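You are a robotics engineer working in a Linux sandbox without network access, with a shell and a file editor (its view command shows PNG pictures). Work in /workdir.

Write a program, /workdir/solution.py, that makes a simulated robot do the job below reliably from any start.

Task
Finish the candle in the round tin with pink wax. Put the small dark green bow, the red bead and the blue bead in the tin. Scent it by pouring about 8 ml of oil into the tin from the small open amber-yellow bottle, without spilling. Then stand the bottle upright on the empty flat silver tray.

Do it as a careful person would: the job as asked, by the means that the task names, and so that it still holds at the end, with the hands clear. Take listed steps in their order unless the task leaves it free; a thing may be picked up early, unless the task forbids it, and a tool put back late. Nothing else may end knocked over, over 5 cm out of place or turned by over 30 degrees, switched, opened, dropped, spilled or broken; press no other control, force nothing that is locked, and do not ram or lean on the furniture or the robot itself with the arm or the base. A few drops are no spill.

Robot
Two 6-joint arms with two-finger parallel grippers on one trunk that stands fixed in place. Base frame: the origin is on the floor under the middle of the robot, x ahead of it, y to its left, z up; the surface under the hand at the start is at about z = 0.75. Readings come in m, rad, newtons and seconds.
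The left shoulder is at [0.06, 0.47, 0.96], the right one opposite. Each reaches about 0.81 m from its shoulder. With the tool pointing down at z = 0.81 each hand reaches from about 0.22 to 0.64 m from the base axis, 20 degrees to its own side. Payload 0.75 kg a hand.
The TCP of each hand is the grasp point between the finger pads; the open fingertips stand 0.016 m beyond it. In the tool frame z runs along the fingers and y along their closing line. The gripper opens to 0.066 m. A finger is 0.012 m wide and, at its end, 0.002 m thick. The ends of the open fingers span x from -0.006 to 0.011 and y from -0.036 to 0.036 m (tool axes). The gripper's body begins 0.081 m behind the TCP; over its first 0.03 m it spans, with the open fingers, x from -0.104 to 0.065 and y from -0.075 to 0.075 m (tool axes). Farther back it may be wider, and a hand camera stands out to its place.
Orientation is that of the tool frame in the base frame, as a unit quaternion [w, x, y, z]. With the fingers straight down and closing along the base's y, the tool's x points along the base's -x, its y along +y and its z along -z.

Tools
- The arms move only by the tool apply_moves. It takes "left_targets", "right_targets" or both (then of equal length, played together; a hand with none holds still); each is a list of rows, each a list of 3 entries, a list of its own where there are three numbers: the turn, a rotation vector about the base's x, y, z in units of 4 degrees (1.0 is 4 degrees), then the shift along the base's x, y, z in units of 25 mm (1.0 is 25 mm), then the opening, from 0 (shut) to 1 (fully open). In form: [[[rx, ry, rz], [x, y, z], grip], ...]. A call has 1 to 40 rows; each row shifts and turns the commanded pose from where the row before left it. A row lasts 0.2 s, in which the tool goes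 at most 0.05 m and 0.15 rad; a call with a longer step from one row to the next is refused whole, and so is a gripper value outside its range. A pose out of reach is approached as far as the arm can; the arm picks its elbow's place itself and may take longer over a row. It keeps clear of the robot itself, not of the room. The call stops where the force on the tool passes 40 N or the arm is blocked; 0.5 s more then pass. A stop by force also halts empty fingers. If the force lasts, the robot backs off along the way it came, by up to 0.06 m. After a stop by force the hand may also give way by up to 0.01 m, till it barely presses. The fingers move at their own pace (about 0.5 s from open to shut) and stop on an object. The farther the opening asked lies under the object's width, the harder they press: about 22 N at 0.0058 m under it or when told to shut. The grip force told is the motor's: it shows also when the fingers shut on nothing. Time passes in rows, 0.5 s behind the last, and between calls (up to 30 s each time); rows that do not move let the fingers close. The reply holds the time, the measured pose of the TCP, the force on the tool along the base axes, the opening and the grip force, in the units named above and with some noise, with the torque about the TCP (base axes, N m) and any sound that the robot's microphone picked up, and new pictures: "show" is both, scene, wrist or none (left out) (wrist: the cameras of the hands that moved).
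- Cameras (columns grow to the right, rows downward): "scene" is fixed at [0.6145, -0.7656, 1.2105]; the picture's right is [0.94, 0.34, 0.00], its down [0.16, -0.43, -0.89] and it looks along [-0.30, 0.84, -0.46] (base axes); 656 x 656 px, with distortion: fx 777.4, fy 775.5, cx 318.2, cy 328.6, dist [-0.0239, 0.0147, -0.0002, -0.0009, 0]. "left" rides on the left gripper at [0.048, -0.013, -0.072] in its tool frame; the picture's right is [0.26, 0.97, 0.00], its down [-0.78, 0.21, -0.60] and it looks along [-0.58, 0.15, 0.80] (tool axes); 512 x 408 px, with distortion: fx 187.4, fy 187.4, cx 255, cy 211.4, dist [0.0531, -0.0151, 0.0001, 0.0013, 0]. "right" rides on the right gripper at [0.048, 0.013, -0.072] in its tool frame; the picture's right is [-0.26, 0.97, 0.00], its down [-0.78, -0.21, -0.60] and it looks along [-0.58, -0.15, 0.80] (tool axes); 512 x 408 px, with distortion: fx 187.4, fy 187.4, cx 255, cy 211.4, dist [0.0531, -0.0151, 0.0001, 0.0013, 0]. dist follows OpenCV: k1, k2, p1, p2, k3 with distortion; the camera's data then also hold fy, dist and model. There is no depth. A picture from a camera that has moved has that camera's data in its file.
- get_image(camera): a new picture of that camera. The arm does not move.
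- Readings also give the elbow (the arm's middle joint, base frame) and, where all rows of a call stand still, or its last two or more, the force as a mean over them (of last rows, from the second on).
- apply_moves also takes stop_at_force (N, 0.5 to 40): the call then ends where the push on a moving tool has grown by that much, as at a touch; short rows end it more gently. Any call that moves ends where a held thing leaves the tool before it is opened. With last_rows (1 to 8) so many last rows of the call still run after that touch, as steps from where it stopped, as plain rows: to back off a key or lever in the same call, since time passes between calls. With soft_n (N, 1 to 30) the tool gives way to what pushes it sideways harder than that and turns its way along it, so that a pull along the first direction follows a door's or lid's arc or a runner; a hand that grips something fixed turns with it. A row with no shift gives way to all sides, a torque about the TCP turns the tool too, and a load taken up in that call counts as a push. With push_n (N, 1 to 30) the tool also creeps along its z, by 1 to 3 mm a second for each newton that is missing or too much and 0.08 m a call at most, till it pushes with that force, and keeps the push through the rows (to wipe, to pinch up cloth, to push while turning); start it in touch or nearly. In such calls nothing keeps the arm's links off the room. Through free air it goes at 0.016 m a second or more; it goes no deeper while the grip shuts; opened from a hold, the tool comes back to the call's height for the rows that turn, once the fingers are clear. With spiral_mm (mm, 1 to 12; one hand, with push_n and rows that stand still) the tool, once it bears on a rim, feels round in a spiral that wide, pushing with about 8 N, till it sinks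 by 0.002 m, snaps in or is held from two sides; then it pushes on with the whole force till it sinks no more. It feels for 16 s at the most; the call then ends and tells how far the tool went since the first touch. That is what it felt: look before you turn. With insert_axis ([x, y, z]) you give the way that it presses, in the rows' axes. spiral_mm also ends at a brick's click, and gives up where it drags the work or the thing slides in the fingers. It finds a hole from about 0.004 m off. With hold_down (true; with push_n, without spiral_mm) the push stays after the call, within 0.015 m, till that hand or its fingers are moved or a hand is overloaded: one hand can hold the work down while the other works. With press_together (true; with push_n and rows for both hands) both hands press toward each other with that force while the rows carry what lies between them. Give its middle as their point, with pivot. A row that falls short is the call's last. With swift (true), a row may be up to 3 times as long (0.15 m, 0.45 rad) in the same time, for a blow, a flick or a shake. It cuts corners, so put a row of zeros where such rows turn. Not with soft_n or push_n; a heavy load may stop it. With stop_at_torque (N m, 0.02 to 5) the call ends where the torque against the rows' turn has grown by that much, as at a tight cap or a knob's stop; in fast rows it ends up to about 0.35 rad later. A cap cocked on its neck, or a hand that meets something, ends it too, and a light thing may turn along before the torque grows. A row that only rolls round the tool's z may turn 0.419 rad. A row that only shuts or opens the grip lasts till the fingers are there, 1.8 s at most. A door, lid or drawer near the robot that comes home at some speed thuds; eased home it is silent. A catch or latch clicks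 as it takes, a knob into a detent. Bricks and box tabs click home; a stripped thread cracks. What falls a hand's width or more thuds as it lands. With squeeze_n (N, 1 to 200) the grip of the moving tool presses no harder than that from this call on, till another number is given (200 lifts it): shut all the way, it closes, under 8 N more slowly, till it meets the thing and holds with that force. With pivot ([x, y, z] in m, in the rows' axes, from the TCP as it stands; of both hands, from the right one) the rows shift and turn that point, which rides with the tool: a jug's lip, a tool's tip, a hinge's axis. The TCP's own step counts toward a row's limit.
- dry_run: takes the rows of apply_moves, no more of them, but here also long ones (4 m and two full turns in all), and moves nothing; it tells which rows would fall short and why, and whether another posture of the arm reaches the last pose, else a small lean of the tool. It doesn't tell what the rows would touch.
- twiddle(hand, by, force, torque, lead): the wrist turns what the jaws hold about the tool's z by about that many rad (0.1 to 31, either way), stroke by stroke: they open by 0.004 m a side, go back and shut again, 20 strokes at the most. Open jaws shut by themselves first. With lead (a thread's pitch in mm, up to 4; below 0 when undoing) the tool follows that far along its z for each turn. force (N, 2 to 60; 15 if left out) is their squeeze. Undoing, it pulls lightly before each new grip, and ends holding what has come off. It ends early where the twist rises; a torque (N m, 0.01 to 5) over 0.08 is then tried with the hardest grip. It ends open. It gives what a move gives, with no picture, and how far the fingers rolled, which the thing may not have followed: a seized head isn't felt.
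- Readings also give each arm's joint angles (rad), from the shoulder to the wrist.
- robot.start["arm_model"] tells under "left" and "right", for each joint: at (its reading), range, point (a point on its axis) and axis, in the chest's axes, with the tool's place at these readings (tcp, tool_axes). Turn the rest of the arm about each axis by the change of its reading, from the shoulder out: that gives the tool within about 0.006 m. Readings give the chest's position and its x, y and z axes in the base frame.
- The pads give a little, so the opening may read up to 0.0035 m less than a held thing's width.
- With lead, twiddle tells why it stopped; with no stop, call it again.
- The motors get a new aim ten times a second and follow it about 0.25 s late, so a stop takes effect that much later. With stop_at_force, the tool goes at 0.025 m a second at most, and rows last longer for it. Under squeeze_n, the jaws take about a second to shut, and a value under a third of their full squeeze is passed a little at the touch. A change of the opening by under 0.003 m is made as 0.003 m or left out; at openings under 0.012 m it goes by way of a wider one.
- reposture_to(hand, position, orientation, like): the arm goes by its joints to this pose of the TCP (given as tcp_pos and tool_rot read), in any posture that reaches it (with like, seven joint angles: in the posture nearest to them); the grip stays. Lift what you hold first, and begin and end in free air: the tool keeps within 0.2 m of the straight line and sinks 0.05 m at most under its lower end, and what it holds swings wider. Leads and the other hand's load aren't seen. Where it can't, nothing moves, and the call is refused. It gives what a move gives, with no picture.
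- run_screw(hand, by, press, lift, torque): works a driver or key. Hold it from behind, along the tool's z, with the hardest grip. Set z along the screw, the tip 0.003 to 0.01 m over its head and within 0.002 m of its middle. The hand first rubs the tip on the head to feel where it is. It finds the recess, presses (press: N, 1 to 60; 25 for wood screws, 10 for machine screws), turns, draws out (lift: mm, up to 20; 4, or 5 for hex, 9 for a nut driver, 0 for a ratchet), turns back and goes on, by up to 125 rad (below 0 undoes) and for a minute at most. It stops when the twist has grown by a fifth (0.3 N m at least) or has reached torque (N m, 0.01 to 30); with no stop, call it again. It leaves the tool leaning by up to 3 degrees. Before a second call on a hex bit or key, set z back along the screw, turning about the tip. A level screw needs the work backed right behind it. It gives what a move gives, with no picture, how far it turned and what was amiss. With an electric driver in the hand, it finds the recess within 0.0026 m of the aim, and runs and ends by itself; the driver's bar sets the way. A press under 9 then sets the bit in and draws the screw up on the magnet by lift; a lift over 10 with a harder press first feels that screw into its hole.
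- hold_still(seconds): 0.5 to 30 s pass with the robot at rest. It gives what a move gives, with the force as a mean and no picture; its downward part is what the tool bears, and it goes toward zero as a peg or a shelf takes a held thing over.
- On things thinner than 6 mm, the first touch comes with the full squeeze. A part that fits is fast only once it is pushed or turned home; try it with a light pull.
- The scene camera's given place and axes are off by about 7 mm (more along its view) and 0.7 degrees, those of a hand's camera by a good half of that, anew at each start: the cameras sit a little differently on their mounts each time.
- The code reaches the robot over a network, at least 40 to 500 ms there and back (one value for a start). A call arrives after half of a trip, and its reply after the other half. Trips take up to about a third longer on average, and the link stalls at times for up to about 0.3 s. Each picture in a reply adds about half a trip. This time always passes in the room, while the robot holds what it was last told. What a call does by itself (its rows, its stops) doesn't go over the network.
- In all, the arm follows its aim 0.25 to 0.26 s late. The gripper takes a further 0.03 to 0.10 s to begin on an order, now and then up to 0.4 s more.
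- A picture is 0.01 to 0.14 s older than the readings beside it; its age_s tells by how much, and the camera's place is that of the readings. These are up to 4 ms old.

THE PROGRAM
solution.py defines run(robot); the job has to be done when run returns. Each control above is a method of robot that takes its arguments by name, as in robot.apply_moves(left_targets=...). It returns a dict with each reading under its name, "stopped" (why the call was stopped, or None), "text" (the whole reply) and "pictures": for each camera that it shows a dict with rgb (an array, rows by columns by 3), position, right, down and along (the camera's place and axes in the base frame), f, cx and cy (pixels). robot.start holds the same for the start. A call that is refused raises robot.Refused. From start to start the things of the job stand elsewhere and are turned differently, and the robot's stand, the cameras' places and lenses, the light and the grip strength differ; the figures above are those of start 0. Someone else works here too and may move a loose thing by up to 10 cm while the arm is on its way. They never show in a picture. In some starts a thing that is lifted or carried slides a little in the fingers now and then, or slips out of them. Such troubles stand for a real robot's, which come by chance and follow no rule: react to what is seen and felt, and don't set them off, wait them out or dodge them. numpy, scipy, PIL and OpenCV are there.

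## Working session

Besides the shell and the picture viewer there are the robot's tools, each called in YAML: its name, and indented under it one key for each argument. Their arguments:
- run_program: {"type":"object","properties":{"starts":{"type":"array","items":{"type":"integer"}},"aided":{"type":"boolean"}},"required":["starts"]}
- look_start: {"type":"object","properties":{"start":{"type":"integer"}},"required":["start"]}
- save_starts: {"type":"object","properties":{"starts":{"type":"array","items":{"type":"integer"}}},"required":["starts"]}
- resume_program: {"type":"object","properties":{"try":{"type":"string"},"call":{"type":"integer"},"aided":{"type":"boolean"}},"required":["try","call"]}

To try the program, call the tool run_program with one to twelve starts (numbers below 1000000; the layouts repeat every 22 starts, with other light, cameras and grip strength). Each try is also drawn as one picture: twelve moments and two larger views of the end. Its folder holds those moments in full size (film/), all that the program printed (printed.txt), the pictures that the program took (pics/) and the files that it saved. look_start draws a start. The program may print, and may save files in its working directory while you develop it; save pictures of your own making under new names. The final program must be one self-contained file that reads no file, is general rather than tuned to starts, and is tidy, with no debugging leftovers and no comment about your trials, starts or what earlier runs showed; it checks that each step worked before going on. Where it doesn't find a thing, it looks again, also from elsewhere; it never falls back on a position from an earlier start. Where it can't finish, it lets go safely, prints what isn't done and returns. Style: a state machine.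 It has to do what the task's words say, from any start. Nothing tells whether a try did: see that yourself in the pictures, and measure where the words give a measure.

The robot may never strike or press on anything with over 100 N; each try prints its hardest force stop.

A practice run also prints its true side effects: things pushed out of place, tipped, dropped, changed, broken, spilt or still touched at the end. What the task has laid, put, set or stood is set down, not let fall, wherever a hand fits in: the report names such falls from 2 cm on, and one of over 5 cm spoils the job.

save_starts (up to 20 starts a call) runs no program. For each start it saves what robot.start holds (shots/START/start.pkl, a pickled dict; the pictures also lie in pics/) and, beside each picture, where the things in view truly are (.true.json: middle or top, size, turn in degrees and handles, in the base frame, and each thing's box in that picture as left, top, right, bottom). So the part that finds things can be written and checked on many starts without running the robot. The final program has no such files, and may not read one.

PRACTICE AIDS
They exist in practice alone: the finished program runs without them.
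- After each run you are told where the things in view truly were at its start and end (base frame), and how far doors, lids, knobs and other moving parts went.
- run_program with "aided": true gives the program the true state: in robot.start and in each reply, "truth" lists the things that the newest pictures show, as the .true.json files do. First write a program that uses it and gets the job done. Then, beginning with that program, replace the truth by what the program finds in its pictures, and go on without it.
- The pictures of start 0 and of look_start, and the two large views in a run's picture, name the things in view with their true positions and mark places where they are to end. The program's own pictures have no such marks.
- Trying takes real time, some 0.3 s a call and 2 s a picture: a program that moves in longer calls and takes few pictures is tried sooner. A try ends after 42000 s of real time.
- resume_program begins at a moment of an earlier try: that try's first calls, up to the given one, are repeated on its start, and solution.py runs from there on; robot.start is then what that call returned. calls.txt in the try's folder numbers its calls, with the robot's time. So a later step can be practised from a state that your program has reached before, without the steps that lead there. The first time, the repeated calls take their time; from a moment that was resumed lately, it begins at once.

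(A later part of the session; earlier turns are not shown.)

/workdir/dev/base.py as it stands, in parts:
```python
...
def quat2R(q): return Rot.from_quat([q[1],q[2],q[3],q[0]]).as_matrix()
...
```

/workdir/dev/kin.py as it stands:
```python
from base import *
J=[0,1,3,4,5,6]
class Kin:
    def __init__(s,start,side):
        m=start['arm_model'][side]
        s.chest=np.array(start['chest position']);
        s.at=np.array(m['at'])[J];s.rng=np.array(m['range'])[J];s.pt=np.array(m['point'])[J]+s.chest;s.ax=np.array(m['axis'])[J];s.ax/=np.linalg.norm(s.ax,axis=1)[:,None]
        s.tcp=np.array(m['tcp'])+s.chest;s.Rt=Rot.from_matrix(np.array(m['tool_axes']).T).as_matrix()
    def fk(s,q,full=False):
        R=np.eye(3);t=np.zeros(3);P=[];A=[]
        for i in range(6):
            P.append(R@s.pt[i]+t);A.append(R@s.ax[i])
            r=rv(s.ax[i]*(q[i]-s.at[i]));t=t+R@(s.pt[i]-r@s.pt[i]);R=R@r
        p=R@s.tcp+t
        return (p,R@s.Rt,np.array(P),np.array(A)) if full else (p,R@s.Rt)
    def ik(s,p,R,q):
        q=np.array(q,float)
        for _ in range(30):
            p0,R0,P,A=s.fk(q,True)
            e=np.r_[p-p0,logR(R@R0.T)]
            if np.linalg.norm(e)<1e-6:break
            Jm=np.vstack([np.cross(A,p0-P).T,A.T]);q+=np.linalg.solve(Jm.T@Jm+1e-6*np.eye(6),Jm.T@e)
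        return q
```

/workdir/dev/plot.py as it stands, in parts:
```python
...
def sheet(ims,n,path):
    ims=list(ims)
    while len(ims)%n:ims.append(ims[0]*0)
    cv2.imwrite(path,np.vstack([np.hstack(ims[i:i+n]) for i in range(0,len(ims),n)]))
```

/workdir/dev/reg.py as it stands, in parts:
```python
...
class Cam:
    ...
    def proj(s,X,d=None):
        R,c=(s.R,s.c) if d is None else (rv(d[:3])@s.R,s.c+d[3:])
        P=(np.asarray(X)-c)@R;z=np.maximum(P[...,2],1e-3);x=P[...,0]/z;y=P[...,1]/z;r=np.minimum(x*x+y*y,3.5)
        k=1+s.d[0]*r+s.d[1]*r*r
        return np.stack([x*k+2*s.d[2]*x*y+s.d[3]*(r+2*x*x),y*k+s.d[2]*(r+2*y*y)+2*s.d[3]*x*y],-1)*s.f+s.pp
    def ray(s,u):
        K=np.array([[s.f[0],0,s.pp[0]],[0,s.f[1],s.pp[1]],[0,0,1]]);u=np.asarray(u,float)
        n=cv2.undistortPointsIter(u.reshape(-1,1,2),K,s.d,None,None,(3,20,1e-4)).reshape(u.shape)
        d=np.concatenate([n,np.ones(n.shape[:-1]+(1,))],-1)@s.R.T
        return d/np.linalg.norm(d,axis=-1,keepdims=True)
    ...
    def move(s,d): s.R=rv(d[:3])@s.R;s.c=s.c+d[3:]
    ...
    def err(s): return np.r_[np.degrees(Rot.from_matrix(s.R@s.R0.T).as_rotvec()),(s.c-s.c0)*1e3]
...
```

View /workdir/viz/a.png

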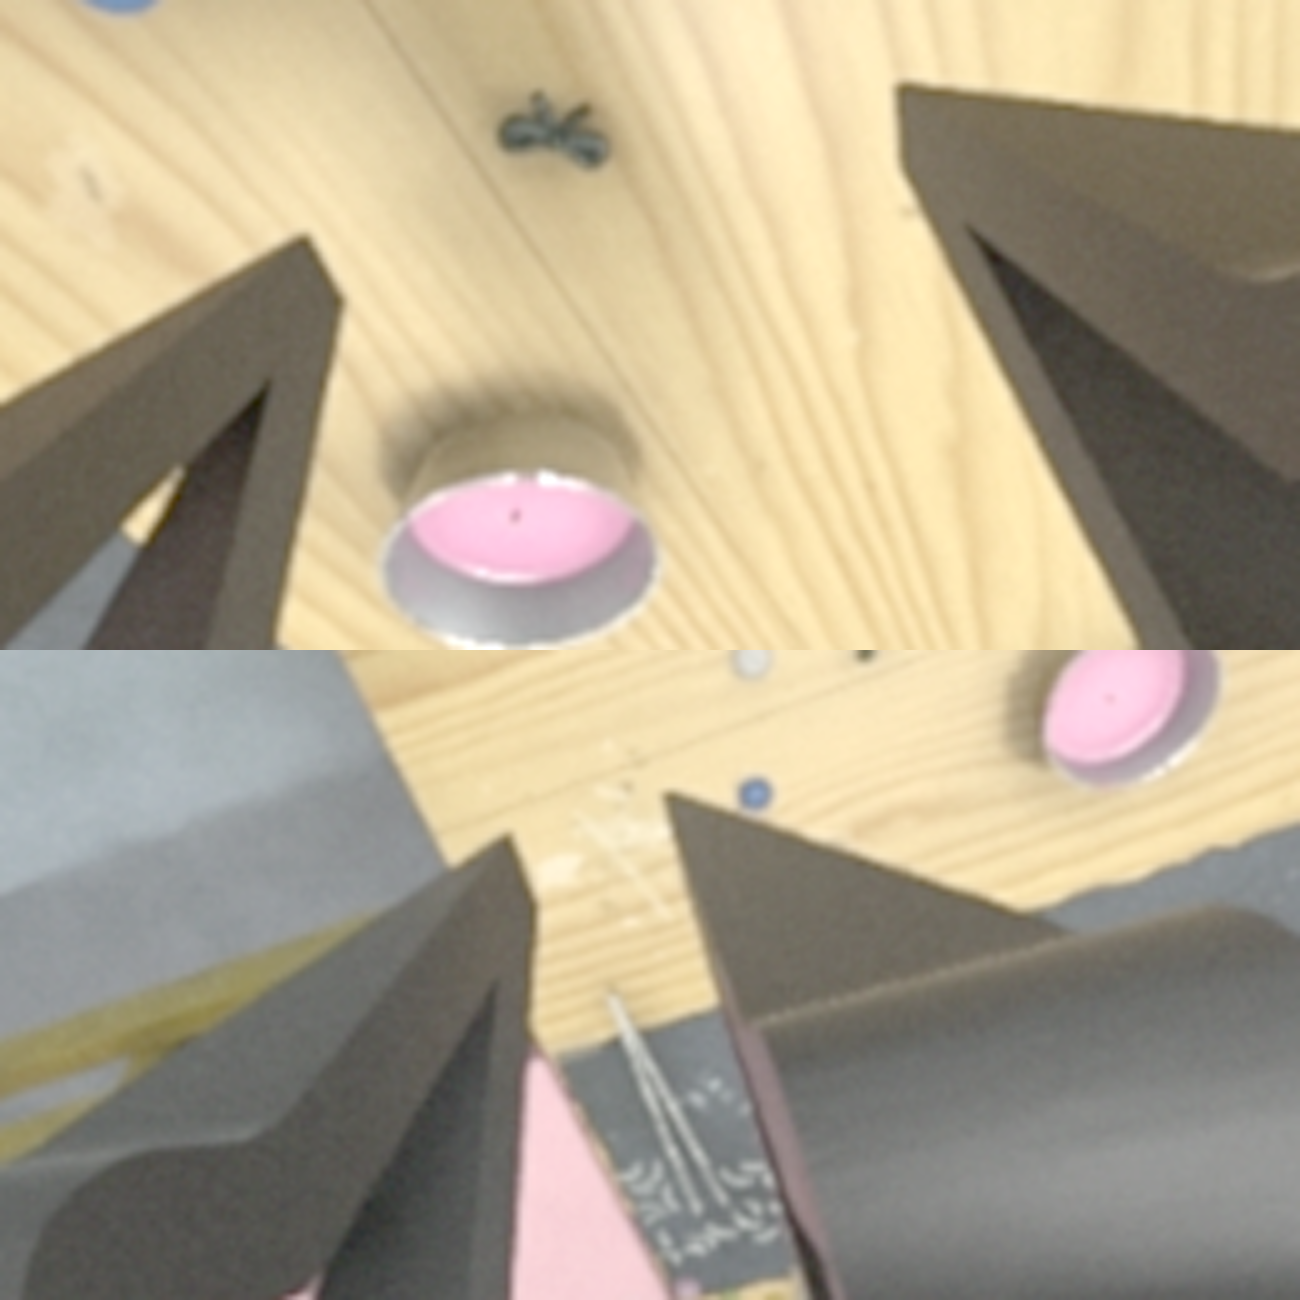

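```bash
cd /workdir; cat > dev/fing.py <<'E'
import sys;sys.path.insert(0,'dev')
from reg import *
from base import quat2R
np.set_printoptions(precision=2,suppress=True,linewidth=190)
def toolcam(r,side):
    c=Cam(r['pictures'][side]);Rt=quat2R(r[side+'_tool_rot']);c.c=Rt.T@(c.c-r[side+'_tcp_pos']);c.R=Rt.T@c.R;c.c0=c.c.copy();c.R0=c.R.copy();c.w=r[side+'_gripper_width']
    L=cv2.GaussianBlur(c.rgb.astype(np.float32).mean(2),(0,0),.8);c.L=L;return c
def pts(g,w):
    A,B,C,D=g.reshape(4,3);o=[];seg=[]
    for s in(1,-1):
        f=lambda P:np.array([P[0],s*(P[1]+w/2),P[2]])
        for a,b,n in((C,A,10),(A,B,4),(B,D,10)):
            t=np.linspace(.15,.85,n)[:,None];o.append(f(a)*(1-t)+f(b)*t);seg.append(np.tile((f(b)-f(a))*s,(n,1)))
    return np.vstack(o),np.vstack(seg)
def samp(I,u): return cv2.remap(I,u[...,0].astype(np.float32),u[...,1].astype(np.float32),cv2.INTER_LINEAR)
def normals(c,X,T,d=None):
    u=c.proj(X,d);t=c.proj(X+T*.01,d)-u;t/=np.linalg.norm(t,axis=-1,keepdims=True);return u,np.stack([-t[...,1],t[...,0]],-1)
def meas(c,g,reach):
    X,T=pts(g,c.w);u,n=normals(c,X,T);s=np.arange(-reach,reach+.01,.1);P=samp(c.L,u[:,None]+s[None,:,None]*n[:,None]);dP=(P[:,8:]-P[:,:-8]);k=dP.argmax(1)
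    return u+n*(s[k]+.4)[:,None],n,(dP.max(1)>12)&(k>0)&(k<dP.shape[1]-1)
if __name__=='__main__':
    log=pickle.load(open('runs/003_start0/log.pkl','rb'));c=toolcam(log[-22]['r'],'right') if 0 else toolcam([l for l in log if 'right' in l['r']['pictures']][-1]['r'],'right');c.c+=[.0034,.0035,-.0049]
    for u,y in (((191,192.2),-.033),((198.4,204.8),-.033),((309.4,161.6),.033),((310.4,177.6),.033),((185.5,272),-.033),((356,272),.033)):
        d=c.ray(np.array(u));print((c.c+d*(y-c.c[1])/d[1])*1e3)
    g=np.array([[6,0,16],[-5,0,16],[17,10,-14],[-18,0,-16]]).ravel()*1e-3
    cams=[c]+[toolcam(pickle.load(open(f'shots/{s}/start.pkl','rb')),side) for s in range(40) for side in('right','left')]
    for it in range(4):
        M=[]
        for c in cams:
            if it<2:
                X,T=pts(g,c.w);best=None;Ll=np.log(cv2.GaussianBlur(c.L,(0,0),1.)+25);ctr=np.zeros(3);sd=np.ones(3)*.004;rng=np.random.default_rng(0);c.c=c.c0.copy();c.R=c.R0.copy()
                for k in range(8):
                    D=ctr+sd*rng.standard_normal((1500,3));u,n=normals(c,X-D[:,None],T);sc=np.tanh((samp(Ll,u+n)-samp(Ll,u-n))/.25).mean(1);e=D[np.argsort(-sc)[:20]];ctr=e.mean(0);sd=e.std(0)+1e-4
                c.c=c.c0+ctr
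            M.append(meas(c,g,4 if it<2 else 2))
        n=len(cams)
        def res(x):
            o=[]
            for i,(c,(u,nn,ok)) in enumerate(zip(cams,M)):
                d=x[12+6*i:18+6*i];X,T=pts(x[:12],c.w);e=c.err()*np.r_[[np.pi/180]*3,[1e-3]*3]+d
                o+=[((c.proj(X,d)-u)*nn).sum(1)*ok/.3,e/np.r_[[.004]*3,[.003]*3]]
            return np.concatenate(o+[[(x[8]+.014)*1e4,(x[11]+.016)*1e4]])
        import scipy.sparse as sp
        S=sp.lil_matrix((n*54+2,12+6*n));S[:,:12]=1
        for i in range(n):S[i*54:i*54+54,12+6*i:18+6*i]=1
        r=least_squares(res,np.r_[g,np.zeros(6*n)],jac_sparsity=S,loss='cauchy',x_scale=1e-3,max_nfev=25);g=r.x[:12]
        for i,c in enumerate(cams):c.move(r.x[12+6*i:18+6*i])
        F=r.fun[:n*54].reshape(n,54)[:,:48];OK=np.array([m[2] for m in M]);E=np.array([c.err() for c in cams])
        print(g.reshape(4,3).ravel()*1e3,'med',np.median(np.abs(F[OK]))*.3,OK.mean(),'sd',E.std(0),'mean',E[1::2].mean(0),E[2::2].mean(0));print(E[[0,1,45]])
E
time python3 dev/fing.py
```

```text
[  7.05 -33.    15.68]
[ -2.43 -33.    16.23]
[11.21 33.    9.29]
[ 1.93 33.   10.43]
[-12.05 -33.   -24.49]
[ -1.06  33.   -43.79]
[  8.01  -0.88  16.47  -6.49  -1.04  15.9   15.58   9.81 -14.34 -17.81   1.81 -16.19] med 0.408209960743726 0.5661008230452675 sd [0.   0.   0.   2.71 3.23 4.64] mean [ 0.    0.    0.   -1.84 -0.68  3.55] [-0.   -0.    0.   -2.3   1.43  4.26]
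[[-0.   -0.    0.   -2.29  1.29  9.53]
 [ 0.   -0.    0.   -1.8   2.35  6.14]
 [-0.   -0.   -0.   -0.81  3.2   3.15]]
[  8.34  -1.91  17.02  -5.72  -1.24  16.4   15.19  10.07 -14.22 -17.82   2.14 -16.04] med 0.33275031444251985 0.6046810699588477 sd [0.   0.   0.   2.78 3.31 4.56] mean [ 0.    0.    0.   -1.85 -1.67  5.42] [-0.   -0.    0.   -2.94  1.42  7.09]
[[-0.    0.    0.   -1.2   1.79  8.89]
 [ 0.   -0.    0.    0.89  1.27 -0.03]
 [ 0.   -0.    0.   -1.67  2.38  5.76]]
[  8.48  -2.15  16.96  -5.51  -1.26  16.52  15.19  10.06 -14.26 -17.89   2.22 -16.  ] med 0.260995215863466 0.5442386831275721 sd [0.   0.   0.   2.78 3.31 4.55] mean [ 0.    0.    0.   -1.84 -1.68  5.41] [ 0.   -0.    0.   -2.94  1.39  7.1 ]
[[-0.    0.    0.   -1.13  1.85  8.86]
 [ 0.   -0.    0.    0.89  1.3  -0.03]
 [ 0.   -0.    0.   -1.67  2.37  5.75]]
[  8.55  -2.28  16.83  -5.34  -1.3   16.67  15.21  10.05 -14.22 -17.99   2.28 -15.97] med 0.2363962038608367 0.5434670781893004 sd [0.   0.   0.   2.78 3.32 4.54] mean [ 0.   -0.    0.   -1.84 -1.69  5.4 ] [ 0.   -0.    0.   -2.94  1.37  7.1 ]
[[-0.    0.    0.   -1.09  1.84  8.82]
 [ 0.   -0.    0.    0.86  1.28 -0.05]
 [ 0.   -0.    0.   -1.68  2.38  5.73]]
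real	0m45.464s
user	0m44.354s
sys	0m1.045s
```

```bash
cd /workdir; ls; ls dev runs; cat dev/arm0.py; cat solution.py
```

```text
dev
pics
runs
shots
solution.py
start0
viz
dev:
__pycache__
an1.py
an2.py
an3.py
an4.py
an5.py
arm0.py
base.py
crops.py
fing.py
kin.py
map.npz
mkmap.py
plot.py
pnp0.py
reg.py
tab.py

runs:
003_start0
004_start0
004_start22
005_start0
006_start22
import math,pickle
import numpy as np
from scipy.spatial.transform import Rotation
def turn(v): return Rotation.from_rotvec(v).as_matrix()
def turn_of(R): return Rotation.from_matrix(R).as_rotvec()
def rot_y(a): c,s=math.cos(a),math.sin(a);return np.array([[c,0,s],[0,1,0],[-s,0,c]])
def rot_z(a): c,s=math.cos(a),math.sin(a);return np.array([[c,-s,0],[s,c,0],[0,0,1]])
def tool_axes(heading,lean,roll=0.): return rot_z(heading)@rot_y(math.pi-lean)@rot_z(roll)
def wrap(a): return (a+math.pi)%(2*math.pi)-math.pi
SLACK=np.array([2.5,18,9,5,5,7])*1e-3
class Arm:
    def __init__(s,robot,side,log):
        s.robot,s.side,s.log=robot,side,log
        s.shoulder=np.array([.06,.47 if side=='left' else -.47,.96]);m=-1 if side=='left' else 1
        s.sign=np.array([m,1,1,m,1,m]);s.off=np.zeros(6);s.grip=1.
        s.read(robot.start);s.aim=s.q.copy();s.play=np.zeros(6)
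    def fk(s,q):
        R=rot_z(q[0])@rot_y(q[1]);p=s.shoulder+R@[.0596,0,.3];R=R@rot_y(q[2]);p=p+.3*R[:,2];R=R@rot_z(q[3])@rot_y(q[4])@rot_z(q[5])
        return p+.1997*R[:,2],R
    def ik(s,p,R,near=None):
        w=p-.1997*R[:,2]-s.shoulder;a=math.hypot(.0596,.3);b=.3;d=np.linalg.norm(w);b0=math.atan2(.0596,.3)
        c=(d*d-a*a-b*b)/(2*a*b)
        if abs(c)>1:return None
        e=math.acos(c);q1=math.atan2(w[1],w[0]);q2=math.atan2(math.hypot(w[0],w[1]),w[2])-math.atan2(b*math.sin(e),a+b*c)-b0;q3=e+b0
        W=(rot_z(q1)@rot_y(q2+q3)).T@R
        q=np.array([q1,q2,q3,math.atan2(W[1,2],W[0,2]),math.acos(np.clip(W[2,2],-1,1)),math.atan2(W[2,1],-W[2,0])])
        if near is not None:
            q[[3,5]]=near[[3,5]]+wrap(q[[3,5]]-near[[3,5]])
        return q
    def read(s,r):
        s.r=r;k=s.side+'_';w,x,y,z=r[k+'tool_rot'];p=np.array(r[k+'tcp_pos']);R=Rotation.from_quat([x,y,z,w]).as_matrix()
        s.q=np.array(r[k+'joint angles'])[[0,1,3,4,5,6]]*s.sign
        p0,R0=s.fk(s.q);p1,R1=s.fk(s.q+s.off);s.p=p+p1-p0;s.R=R1@R0.T@R;s.w=r[k+'gripper_width']
    def run(s,aims,tag='',**kw):
        rows=[];p,R=s.fk(s.aim);q0=s.q;a0=s.aim
        for q in aims:
            p2,R2=s.fk(q);rows.append([list(np.degrees(turn_of(R2@R.T))/4),list((p2-p)/.025),s.grip]);p,R=p2,R2
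        s.aim=np.array(aims[-1])
        while rows:
            k=dict(kw)
            if len(rows)>40:k.pop('show',None)
            r=s.robot.apply_moves(**{s.side+'_targets':rows[:40]},**k);rows=rows[40:]
        s.read(r);s.play=np.clip(s.play+s.aim-a0-(s.q-q0),-SLACK,SLACK)
        big=np.abs(s.q-q0)>.015;s.play[big]=(np.sign(s.q-q0)*SLACK)[big]
        s.log.append(dict(tag=tag,side=s.side,r=r,p=s.p,R=s.R,q=s.q,aim=s.aim))
        return r
    def joints(s,q,step=.06,gain=1.,**kw):
        e=q-s.off-s.q;act=np.abs(e)>np.array([1,1,1.5,4,3,6])*1e-3
        d=np.where(act,gain*e+np.sign(e)*SLACK-s.play,-s.play*.5);n=int(np.abs(d).max()/step)+1
        return s.run([s.aim+d*(i+1)/n for i in range(n)],**kw)
    def line(s,p,R=None,v=.01,**kw):
        R=s.R if R is None else R;a=turn_of(R@s.R.T);n=int(max(np.linalg.norm(p-s.p)/v,np.linalg.norm(a)/.06))+1
        qs=[s.q+s.off]
        for i in range(n):qs.append(s.ik(s.p+(p-s.p)*(i+1)/n,turn(a*(i+1)/n)@s.R,qs[-1]))
        base=s.aim-s.play-qs[0]
        return s.run([base+qs[i+1]+SLACK*np.clip((qs[i+1]-qs[max(0,i-2)])/.003,-1,1) for i in range(n)],**kw)
    def settle(s,p,R=None,tol=.001,n=8,f=None):
        R=s.R if R is None else R;o=[]
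        for i in range(n):
            o.append(round(np.linalg.norm(p-s.p)*1e3,1))
            if np.linalg.norm(p-s.p)<tol:break
            if np.linalg.norm(turn_of(R@s.R.T))<.02:R=s.R
            s.joints(s.ik(p,R,s.q),gain=.85)
        if f:print('settle',o,((s.p-p)*1e3).round(1),file=f)
    def hold(s,n=1,**kw): return s.run([s.aim]*n,**kw)
import sys,os
sys.path.insert(0,'/workdir/dev')
from arm0 import *
np.set_printoptions(precision=3,suppress=True,linewidth=190)
def run(robot):
    f=open('out.txt','w',buffering=1);log=[]
    A=Arm(robot,'right',log);A.off=np.array([-.032,-.007,.005,.082,.009,.032])
    T={t['name']:np.array(t['centre']) for t in robot.start['truth']}
    B=T['yellow fragrance oil bottle'];tin=T['candle tin']
    lean=math.radians(55);R=tool_axes(math.radians(52+30),lean);g=np.array([B[0],B[1],.75+.04])
    p=g-R[:,2]*.06+[0,0,.02];q=A.ik(p+[0,0,.06],R);print(q,file=f)
    A.joints(q);A.line(p,R);A.settle(p,R,f=f);A.hold(show='both')
    p=g-R[:,2]*.04;A.line(p,R);A.settle(p,R,f=f);A.hold(show='both')
    A.line(g,R,v=.005);A.settle(g,R,f=f);A.hold(show='both')
    A.grip=0;r=A.hold(6,show='both',squeeze_n=15);print('w',A.w,r['right_grasp_force'],file=f)
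    ax=A.R.T@[0,0,1.];lipc=A.R.T@(np.array([B[0],B[1],.817])-A.p)
    A.line(g+[0,0,.06],R,show='both')
    def pose(roll,h=0.03):
        Rr=tool_axes(math.radians(30+32),lean,roll);b=Rr@ax;low=-(np.array([0,0,1.])-b*b[2]);low/=np.linalg.norm(low)+1e-9
        lip=Rr@lipc+.0145*low;d=b*[1,1,0];d/=np.linalg.norm(d)+1e-9
        return np.array([tin[0],tin[1],.776+h])-.008*d-lip,Rr,math.degrees(math.acos(b[2]))
    p,Rr,_=pose(math.radians(100));print(A.ik(p,Rr),file=f)
    sg=-1 if abs(A.ik(p,tool_axes(math.radians(62),lean))[5]-2)<abs(A.ik(p,tool_axes(math.radians(62),lean))[5]+2) else 1
    p,Rr,_=pose(sg*math.radians(100))
    A.line(p+[0,0,.03],tool_axes(math.radians(62),lean),show='both')
    for roll in [30,60,75,85,90,94,98,102,106,110,114,118,122,126]:
        p2,Rr,th=pose(sg*math.radians(roll))
        if roll<=75:A.line(p+[0,0,.03*(75-roll)/75],Rr);A.settle(p+[0,0,.03*(75-roll)/75],Rr,f=f,tol=.002)
        else:
            q=A.q+A.off;q[5]=A.ik(p,Rr,q)[5];A.joints(q,step=.02,show='wrist')
        r=A.hold(8,show='both',tag=f'roll{roll}');print(roll,th,math.degrees(math.acos((A.R@ax)[2])),A.p,A.q,A.w,[t for t in r['truth'] if t['name'] in('yellow fragrance oil bottle','candle tin')],[l for l in r['text'].split('\n') if 'sound' in l or 'hear' in l],file=f)
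    A.line(p+[0,0,.03],tool_axes(math.radians(62),lean),show='both')
    A.hold(5,show='both')
    A.line(g+[0,0,.06],R);A.line(g+[0,0,.004],R,show='both');A.settle(g,R,f=f,n=3);A.grip=1;A.hold(4,show='both');A.line(g-R[:,2]*.06,R,show='both')
    pickle.dump(log,open('log.pkl','wb'))
```

```bash
cd /workdir; cat dev/fing.py; cat dev/reg.py; cat dev/an3.py; cat dev/tab.py dev/plot.py
```

```text
import sys;sys.path.insert(0,'dev')
from reg import *
from base import quat2R
np.set_printoptions(precision=2,suppress=True,linewidth=190)
def toolcam(r,side):
    c=Cam(r['pictures'][side]);Rt=quat2R(r[side+'_tool_rot']);c.c=Rt.T@(c.c-r[side+'_tcp_pos']);c.R=Rt.T@c.R;c.c0=c.c.copy();c.R0=c.R.copy();c.w=r[side+'_gripper_width']
    L=cv2.GaussianBlur(c.rgb.astype(np.float32).mean(2),(0,0),.8);c.L=L;return c
def pts(g,w):
    A,B,C,D=g.reshape(4,3);o=[];seg=[]
    for s in(1,-1):
        f=lambda P:np.array([P[0],s*(P[1]+w/2),P[2]])
        for a,b,n in((C,A,10),(A,B,4),(B,D,10)):
            t=np.linspace(.15,.85,n)[:,None];o.append(f(a)*(1-t)+f(b)*t);seg.append(np.tile((f(b)-f(a))*s,(n,1)))
    return np.vstack(o),np.vstack(seg)
def samp(I,u): return cv2.remap(I,u[...,0].astype(np.float32),u[...,1].astype(np.float32),cv2.INTER_LINEAR)
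def normals(c,X,T,d=None):
    u=c.proj(X,d);t=c.proj(X+T*.01,d)-u;t/=np.linalg.norm(t,axis=-1,keepdims=True);return u,np.stack([-t[...,1],t[...,0]],-1)
def meas(c,g,reach):
    X,T=pts(g,c.w);u,n=normals(c,X,T);s=np.arange(-reach,reach+.01,.1);P=samp(c.L,u[:,None]+s[None,:,None]*n[:,None]);dP=(P[:,8:]-P[:,:-8]);k=dP.argmax(1)
    return u+n*(s[k]+.4)[:,None],n,(dP.max(1)>12)&(k>0)&(k<dP.shape[1]-1)
if __name__=='__main__':
    log=pickle.load(open('runs/003_start0/log.pkl','rb'));c=toolcam(log[-22]['r'],'right') if 0 else toolcam([l for l in log if 'right' in l['r']['pictures']][-1]['r'],'right');c.c+=[.0034,.0035,-.0049]
    for u,y in (((191,192.2),-.033),((198.4,204.8),-.033),((309.4,161.6),.033),((310.4,177.6),.033),((185.5,272),-.033),((356,272),.033)):
        d=c.ray(np.array(u));print((c.c+d*(y-c.c[1])/d[1])*1e3)
    g=np.array([[6,0,16],[-5,0,16],[17,10,-14],[-18,0,-16]]).ravel()*1e-3
    cams=[c]+[toolcam(pickle.load(open(f'shots/{s}/start.pkl','rb')),side) for s in range(40) for side in('right','left')]
    for it in range(4):
        M=[]
        for c in cams:
            if it<2:
                X,T=pts(g,c.w);best=None;Ll=np.log(cv2.GaussianBlur(c.L,(0,0),1.)+25);ctr=np.zeros(3);sd=np.ones(3)*.004;rng=np.random.default_rng(0);c.c=c.c0.copy();c.R=c.R0.copy()
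                for k in range(8):
                    D=ctr+sd*rng.standard_normal((1500,3));u,n=normals(c,X-D[:,None],T);sc=np.tanh((samp(Ll,u+n)-samp(Ll,u-n))/.25).mean(1);e=D[np.argsort(-sc)[:20]];ctr=e.mean(0);sd=e.std(0)+1e-4
                c.c=c.c0+ctr
            M.append(meas(c,g,4 if it<2 else 2))
        n=len(cams)
        def res(x):
            o=[]
            for i,(c,(u,nn,ok)) in enumerate(zip(cams,M)):
                d=x[12+6*i:18+6*i];X,T=pts(x[:12],c.w);e=c.err()*np.r_[[np.pi/180]*3,[1e-3]*3]+d
                o+=[((c.proj(X,d)-u)*nn).sum(1)*ok/.3,e/np.r_[[.004]*3,[.003]*3]]
            return np.concatenate(o+[[(x[8]+.014)*1e4,(x[11]+.016)*1e4]])
        import scipy.sparse as sp
        S=sp.lil_matrix((n*54+2,12+6*n));S[:,:12]=1
        for i in range(n):S[i*54:i*54+54,12+6*i:18+6*i]=1
        r=least_squares(res,np.r_[g,np.zeros(6*n)],jac_sparsity=S,loss='cauchy',x_scale=1e-3,max_nfev=25);g=r.x[:12]
        for i,c in enumerate(cams):c.move(r.x[12+6*i:18+6*i])
        F=r.fun[:n*54].reshape(n,54)[:,:48];OK=np.array([m[2] for m in M]);E=np.array([c.err() for c in cams])
        print(g.reshape(4,3).ravel()*1e3,'med',np.median(np.abs(F[OK]))*.3,OK.mean(),'sd',E.std(0),'mean',E[1::2].mean(0),E[2::2].mean(0));print(E[[0,1,45]])
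import cv2,numpy as np,pickle,json
from scipy.spatial.transform import Rotation as Rot
from scipy.optimize import least_squares
def rv(v): return Rot.from_rotvec(v).as_matrix()
class Cam:
    def __init__(s,p):
        s.rgb=p['rgb'];s.c=np.array(p['position'],float);s.R=Rot.from_matrix(np.array([p['right'],p['down'],p['along']]).T).as_matrix()
        s.f=np.array([p['f'],p['fy']]);s.pp=np.array([p['cx'],p['cy']]);s.d=np.array(p['dist']);s.c0=s.c.copy();s.R0=s.R.copy()
    def proj(s,X,d=None):
        R,c=(s.R,s.c) if d is None else (rv(d[:3])@s.R,s.c+d[3:])
        P=(np.asarray(X)-c)@R;z=np.maximum(P[...,2],1e-3);x=P[...,0]/z;y=P[...,1]/z;r=np.minimum(x*x+y*y,3.5)
        k=1+s.d[0]*r+s.d[1]*r*r
        return np.stack([x*k+2*s.d[2]*x*y+s.d[3]*(r+2*x*x),y*k+s.d[2]*(r+2*y*y)+2*s.d[3]*x*y],-1)*s.f+s.pp
    def ray(s,u):
        K=np.array([[s.f[0],0,s.pp[0]],[0,s.f[1],s.pp[1]],[0,0,1]]);u=np.asarray(u,float)
        n=cv2.undistortPointsIter(u.reshape(-1,1,2),K,s.d,None,None,(3,20,1e-4)).reshape(u.shape)
        d=np.concatenate([n,np.ones(n.shape[:-1]+(1,))],-1)@s.R.T
        return d/np.linalg.norm(d,axis=-1,keepdims=True)
    def hit(s,u,z):
        d=s.ray(u);return s.c+d*((z-s.c[2])/d[...,2])[...,None]
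    def move(s,d): s.R=rv(d[:3])@s.R;s.c=s.c+d[3:]
    def pnp(s,X,U,st=0.006,sr=0.06):
        r=least_squares(lambda d:np.r_[(s.proj(X,d)-U).ravel()/.5,d[3:]/st,d[:3]/sr],np.zeros(6),loss='soft_l1');s.move(r.x)
    def err(s): return np.r_[np.degrees(Rot.from_matrix(s.R@s.R0.T).as_rotvec()),(s.c-s.c0)*1e3]
RES=0.001
GX,GY=np.meshgrid(np.arange(0.22,0.68,RES),np.arange(-0.50,0.55,RES),indexing='ij')
def grid(off): return np.stack([GX+off[0],GY+off[1],np.full_like(GX,0.75)],-1)
def rect(cam,G):
    u=cam.proj(G).astype(np.float32);h,w=cam.rgb.shape[:2]
    im=cv2.remap(cam.rgb,u[...,0],u[...,1],cv2.INTER_CUBIC).astype(np.float32)
    ok=(u[...,0]>2)&(u[...,0]<w-3)&(u[...,1]>2)&(u[...,1]<h-3)&(((G-cam.c)@cam.R[:,2])>0.02)
    r,g,b=[im[...,i] for i in range(3)]
    ok&=(r>60)&(r>1.3*b)&(g>1.15*b)
    ok=cv2.erode(ok.astype(np.uint8),np.ones((5,5),np.uint8))>0
    return np.log(r+g+b+10),ok
def band(L,ok,s):
    m=ok.astype(np.float32);g=lambda a,s:cv2.GaussianBlur(a,(0,0),s)
    return np.where(ok,g(L*m,s)/(g(m,s)+1e-6)-g(L*m,4*s)/(g(m,4*s)+1e-6),0)
def align(cam,M,Mok,off,scales=(3,2,1.2,.8),st=0.02,sr=0.1,it=4):
    G=grid(off)
    L,ok=rect(cam,G);ok&=Mok
    if ok.sum()<2000: return 0,0
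    ii,jj=np.nonzero(ok);sl=(slice(max(ii.min()-15,0),ii.max()+15),slice(max(jj.min()-15,0),jj.max()+15));G=G[sl];M=M[sl];Mok=Mok[sl]
    for s in scales:
        for _ in range(it):
            L,ok=rect(cam,G);ok&=Mok
            A=band(L,ok,s);B=band(M,ok,s);k=cv2.erode(ok.astype(np.uint8),np.ones((3,3),np.uint8))>0
            k[::2]=False
            gx,gy=np.gradient((A+B)/2,RES);D=G[k]-cam.c
            g=np.stack([gx[k],gy[k],-(gx[k]*D[:,0]+gy[k]*D[:,1])/D[:,2]],-1)
            Jm=np.hstack([np.cross(D,g),g]);a=A[k];b=B[k]
            dist=np.linalg.norm(D,axis=1);mmpp=dist**2/-D[:,2]/cam.f[0]*1e3
            w0=1/(1+(mmpp/(1.5*s))**4)
            e=a*np.sqrt((w0*b*b).sum()/(w0*a*a).sum())-b;sg=np.sqrt((w0*e*e).sum()/w0.sum())
            w=w0/(1+(e/(1.5*sg))**2)/sg**2/(20*s*s)
            P=np.diag([1/sr**2]*3+[1/st**2]*3);x=cam.err()*np.r_[[np.pi/180]*3,[1e-3]*3]
            H=(Jm*w[:,None]).T@Jm+P
            d=np.linalg.solve(H,(Jm*w[:,None]).T@e-P@x);cam.move(d)
    cam.cov=np.linalg.inv(H)
    return (w0*a*b).sum()/np.sqrt((w0*a*a).sum()*(w0*b*b).sum()),ok.sum()
_m=None
def true_pose(p,off,init=None):
    """dev only: true pose of a picture from the bench map"""
    global _m
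    if _m is None:
        z=np.load('/workdir/dev/map.npz');_m=(z['M'],z['Mok'])
    M,Mok=_m
    best=None
    if init is not None:
        c=Cam(p);c.move(init);q,n=align(c,M,Mok,off,scales=(2,1.2,.8),it=3,st=0.01)
        if q>0.7: c.q=q;return c
        best=(q,c)
    B=band(M,Mok,1.5).astype(np.float32);G=grid(off);cands=[]
    for yaw in (-6,-3,0,3,6):
      for rx,ry in ((0,0),(3,0),(-3,0),(0,3),(0,-3)):
        c=Cam(p);d=c.R[:,2];ctr=c.hit(c.pp+[0,-80],0.75);c.move(np.r_[np.radians([rx,ry,yaw]),0,0,0]);c.move(np.r_[0,0,0,ctr-c.hit(c.pp+[0,-80],0.75)])
        i,j=int((ctr[0]-G[0,0,0])/RES),int((ctr[1]-G[0,0,1])/RES);i=np.clip(i,120,G.shape[0]-121);j=np.clip(j,150,G.shape[1]-151)
        L,ok=rect(c,G[i-85:i+85,j-110:j+110]);A=band(L,ok,1.5).astype(np.float32)
        if ok.sum()<1500: continue
        Bs=B[i-120:i+120,j-145:j+145]
        cc=cv2.matchTemplate(Bs,A,cv2.TM_CCORR)/np.sqrt(np.maximum(cv2.matchTemplate(Bs*Bs,ok.astype(np.float32),cv2.TM_CCORR),1e-2)*(A*A).sum())
        k=np.unravel_index(cc.argmax(),cc.shape);c.move(np.r_[0,0,0,(k[0]-35)*RES,(k[1]-35)*RES,0]);cands.append((cc.max(),c))
    for _,c in sorted(cands,key=lambda t:-t[0])[:3]:
        q,n=align(c,M,Mok,off,scales=(2,1.2,.8),it=4,st=0.01)
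        if best is None or q>best[0]:best=(q,c)
        if q>0.7:break
    if best is None: c=Cam(p);c.q=0;return c
    best[1].q=best[0];return best[1]
import sys;sys.path.insert(0,'dev')
from kin import *
from scipy.optimize import least_squares
np.set_printoptions(precision=1,suppress=True,linewidth=190)
st=pickle.load(open('shots/0/start.pkl','rb'));K=Kin(st,'right')
for run in sys.argv[1:]:
    D=[d for d in pickle.load(open(f'runs/{run}/poses.pkl','rb')) if d['ncc']>.85]
    for d in D:
        d['Rt']=quat2R(d['rot']);d['Rm']=d['Rt'].T@d['R0'];d['tm']=d['Rt'].T@(d['c0']-d['p'])
    print(run,len(D),np.mean([d['tm'] for d in D],0)*1e3,np.std([d['tm'] for d in D],0)*1e3)
    def fit(name,model,n):
        def res(x):
            o=[]
            for d in D:
                p,R=model(x[6:],d);c=p+R@(d['tm']+x[3:6]);Rc=R@rv(x[:3])@d['Rm']
                o.append(np.r_[np.degrees(logR(d['R']@Rc.T))*3,(d['c']-c)*1e3])
            return np.r_[np.ravel(o),x*3]
        r=least_squares(res,np.zeros(6+n),loss='soft_l1');e=r.fun[:len(D)*6].reshape(-1,6)/[3,3,3,1,1,1]
        with np.printoptions(precision=2):print(name,'rms',np.sqrt((e**2).mean(0)),'mount',np.degrees(r.x[:3]),r.x[3:6]*1e3)
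        print('    x*1e3',r.x[6:]*1e3)
        return e
    fit('const',lambda x,d:(d['p']+x[3:],rv(x[:3])@d['Rt']),6)
    def jo(x,d):
        q=d['q'][J];p0,R0=K.fk(q);p1,R1=K.fk(q+x[:6]);return d['p']+p1-p0,R1@R0.T@d['Rt']
    fit('joint',jo,6)
    def jc(x,d):
        p,R=jo(x,d);return p+x[9:12],rv(x[6:9])@R
    e=fit('joint+const',jc,12)
import json,glob,pickle,numpy as np
def truth(s):
    d={}
    for c in ['scene','right','left']:
        for t in json.load(open(f'/workdir/shots/{s}/pics/000_{c}.true.json'))['things']:
            d.setdefault(t['name'],t)
    return d
if __name__=='__main__':
  for s in range(40):
    d=truth(s); st=pickle.load(open(f'shots/{s}/start.pkl','rb'))
    print('==',s,'L',st['left_tcp_pos'],'R',st['right_tcp_pos'],'cam',st['pictures']['scene']['position'],st['pictures']['scene']['along'],st['pictures']['scene']['f'],st['pictures']['left']['f'],st['pictures']['scene']['rgb'].shape,st['pictures']['left']['rgb'].shape)
    if s<24:
      for k,t in d.items():
        if any(w in k for w in ['bow','tin','bead','bottle','tray']) and 'melting' not in k: print('    ',k,t['centre'],t.get('size'),t.get('yaw'),t.get('tilt'))
      print('    other:',[(k,t['centre'][:2]) for k,t in d.items() if not any(w in k for w in ['bow','tin','bead','bottle','tray','leaf','button','dial','spoon'])])
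import cv2,numpy as np
def panel(series,w=260,h=220,title='',line=False):
    im=np.full((h,w,3),255,np.uint8)
    X=np.concatenate([np.asarray(s[0],float) for s in series]);Y=np.concatenate([np.asarray(s[1],float) for s in series])
    x0,x1,y0,y1=np.nanmin(X),np.nanmax(X)+1e-9,np.nanmin(Y),np.nanmax(Y)+1e-9
    f=lambda x,y:(int(10+(x-x0)/(x1-x0)*(w-20)),int(h-20-(y-y0)/(y1-y0)*(h-40)))
    if x0<0<x1:cv2.line(im,f(0,y0),f(0,y1),(200,)*3)
    if y0<0<y1:cv2.line(im,f(x0,0),f(x1,0),(200,)*3)
    cols=[(200,0,0),(0,0,220),(0,150,0),(200,0,200),(0,150,200),(0,0,0),(200,150,0)]
    for k,(x,y) in enumerate(series):
        pr=None
        for i,(a,b) in enumerate(zip(x,y)):
            if np.isnan(a+b):continue
            c=cols[k%7] if len(series)>1 else tuple(int(v) for v in cv2.applyColorMap(np.uint8([[255*i/len(x)]]),cv2.COLORMAP_JET)[0,0])
            cv2.circle(im,f(a,b),2,c,-1)
            if line and pr:cv2.line(im,pr,f(a,b),c)
            pr=f(a,b)
    cv2.putText(im,f'{title} y[{y0:.3g},{y1:.3g}]',(4,12),0,.4,(0,0,0));cv2.putText(im,f'x[{x0:.3g},{x1:.3g}]',(4,h-4),0,.4,(0,0,0));cv2.rectangle(im,(0,0),(w-1,h-1),(0,0,0))
    return im
def sheet(ims,n,path):
    ims=list(ims)
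    while len(ims)%n:ims.append(ims[0]*0)
    cv2.imwrite(path,np.vstack([np.hstack(ims[i:i+n]) for i in range(0,len(ims),n)]))
```

View /workdir/start0/pics/000_scene.png

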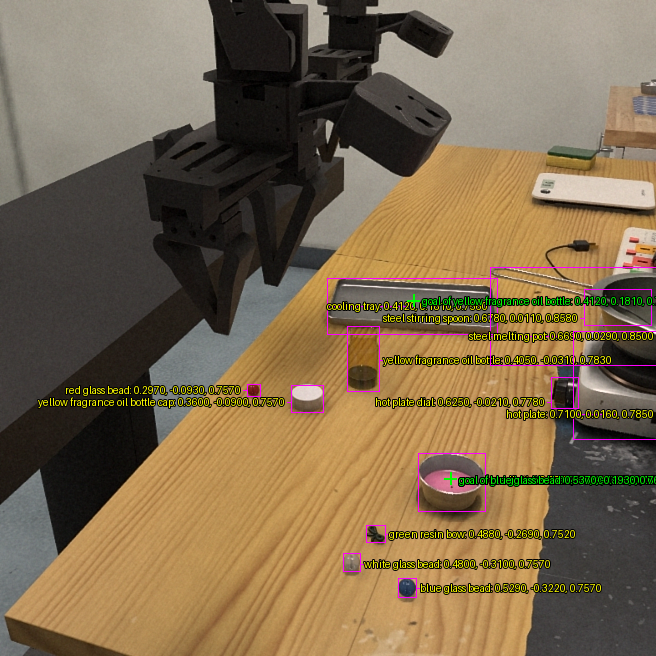

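```bash
cd /workdir; cat > dev/v1.py <<'E'
import sys;sys.path.insert(0,'dev')
import pickle,cv2,numpy as np
from plot import sheet
ims=[]
for s in (0,3,8):
    st=pickle.load(open(f'shots/{s}/start.pkl','rb'))
    for c in('left','right'): ims.append(st['pictures'][c]['rgb'][...,::-1])
sheet(ims,2,'viz/a.png')
E
python dev/v1.py; ls runs/006_start22 runs/006_start22/pics | head -80
```

```text
runs/006_start22:
calls.txt
film
film.png
log.pkl
out.txt
pics
printed.txt
solution.py

runs/006_start22/pics:
000_left.json
000_left.png
000_right.json
000_right.png
000_scene.json
000_scene.png
006_right.json
006_right.png
006_scene.json
006_scene.png
011_right.json
011_right.png
011_scene.json
011_scene.png
014_right.json
014_right.png
014_scene.json
014_scene.png
015_right.json
015_right.png
015_scene.json
015_scene.png
016_right.json
016_right.png
016_scene.json
016_scene.png
017_right.json
017_right.png
017_scene.json
017_scene.png
021_right.json
021_right.png
021_scene.json
021_scene.png
033_right.json
033_right.png
033_scene.json
033_scene.png
039_right.json
039_right.png
039_scene.json
039_scene.png
040_right.json
040_right.png
041_right.json
041_right.png
041_scene.json
041_scene.png
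042_right.json
042_right.png
043_right.json
043_right.png
043_scene.json
043_scene.png
044_right.json
044_right.png
045_right.json
045_right.png
045_scene.json
045_scene.png
046_right.json
046_right.png
047_right.json
047_right.png
047_scene.json
047_scene.png
048_right.json
048_right.png
049_right.json
```

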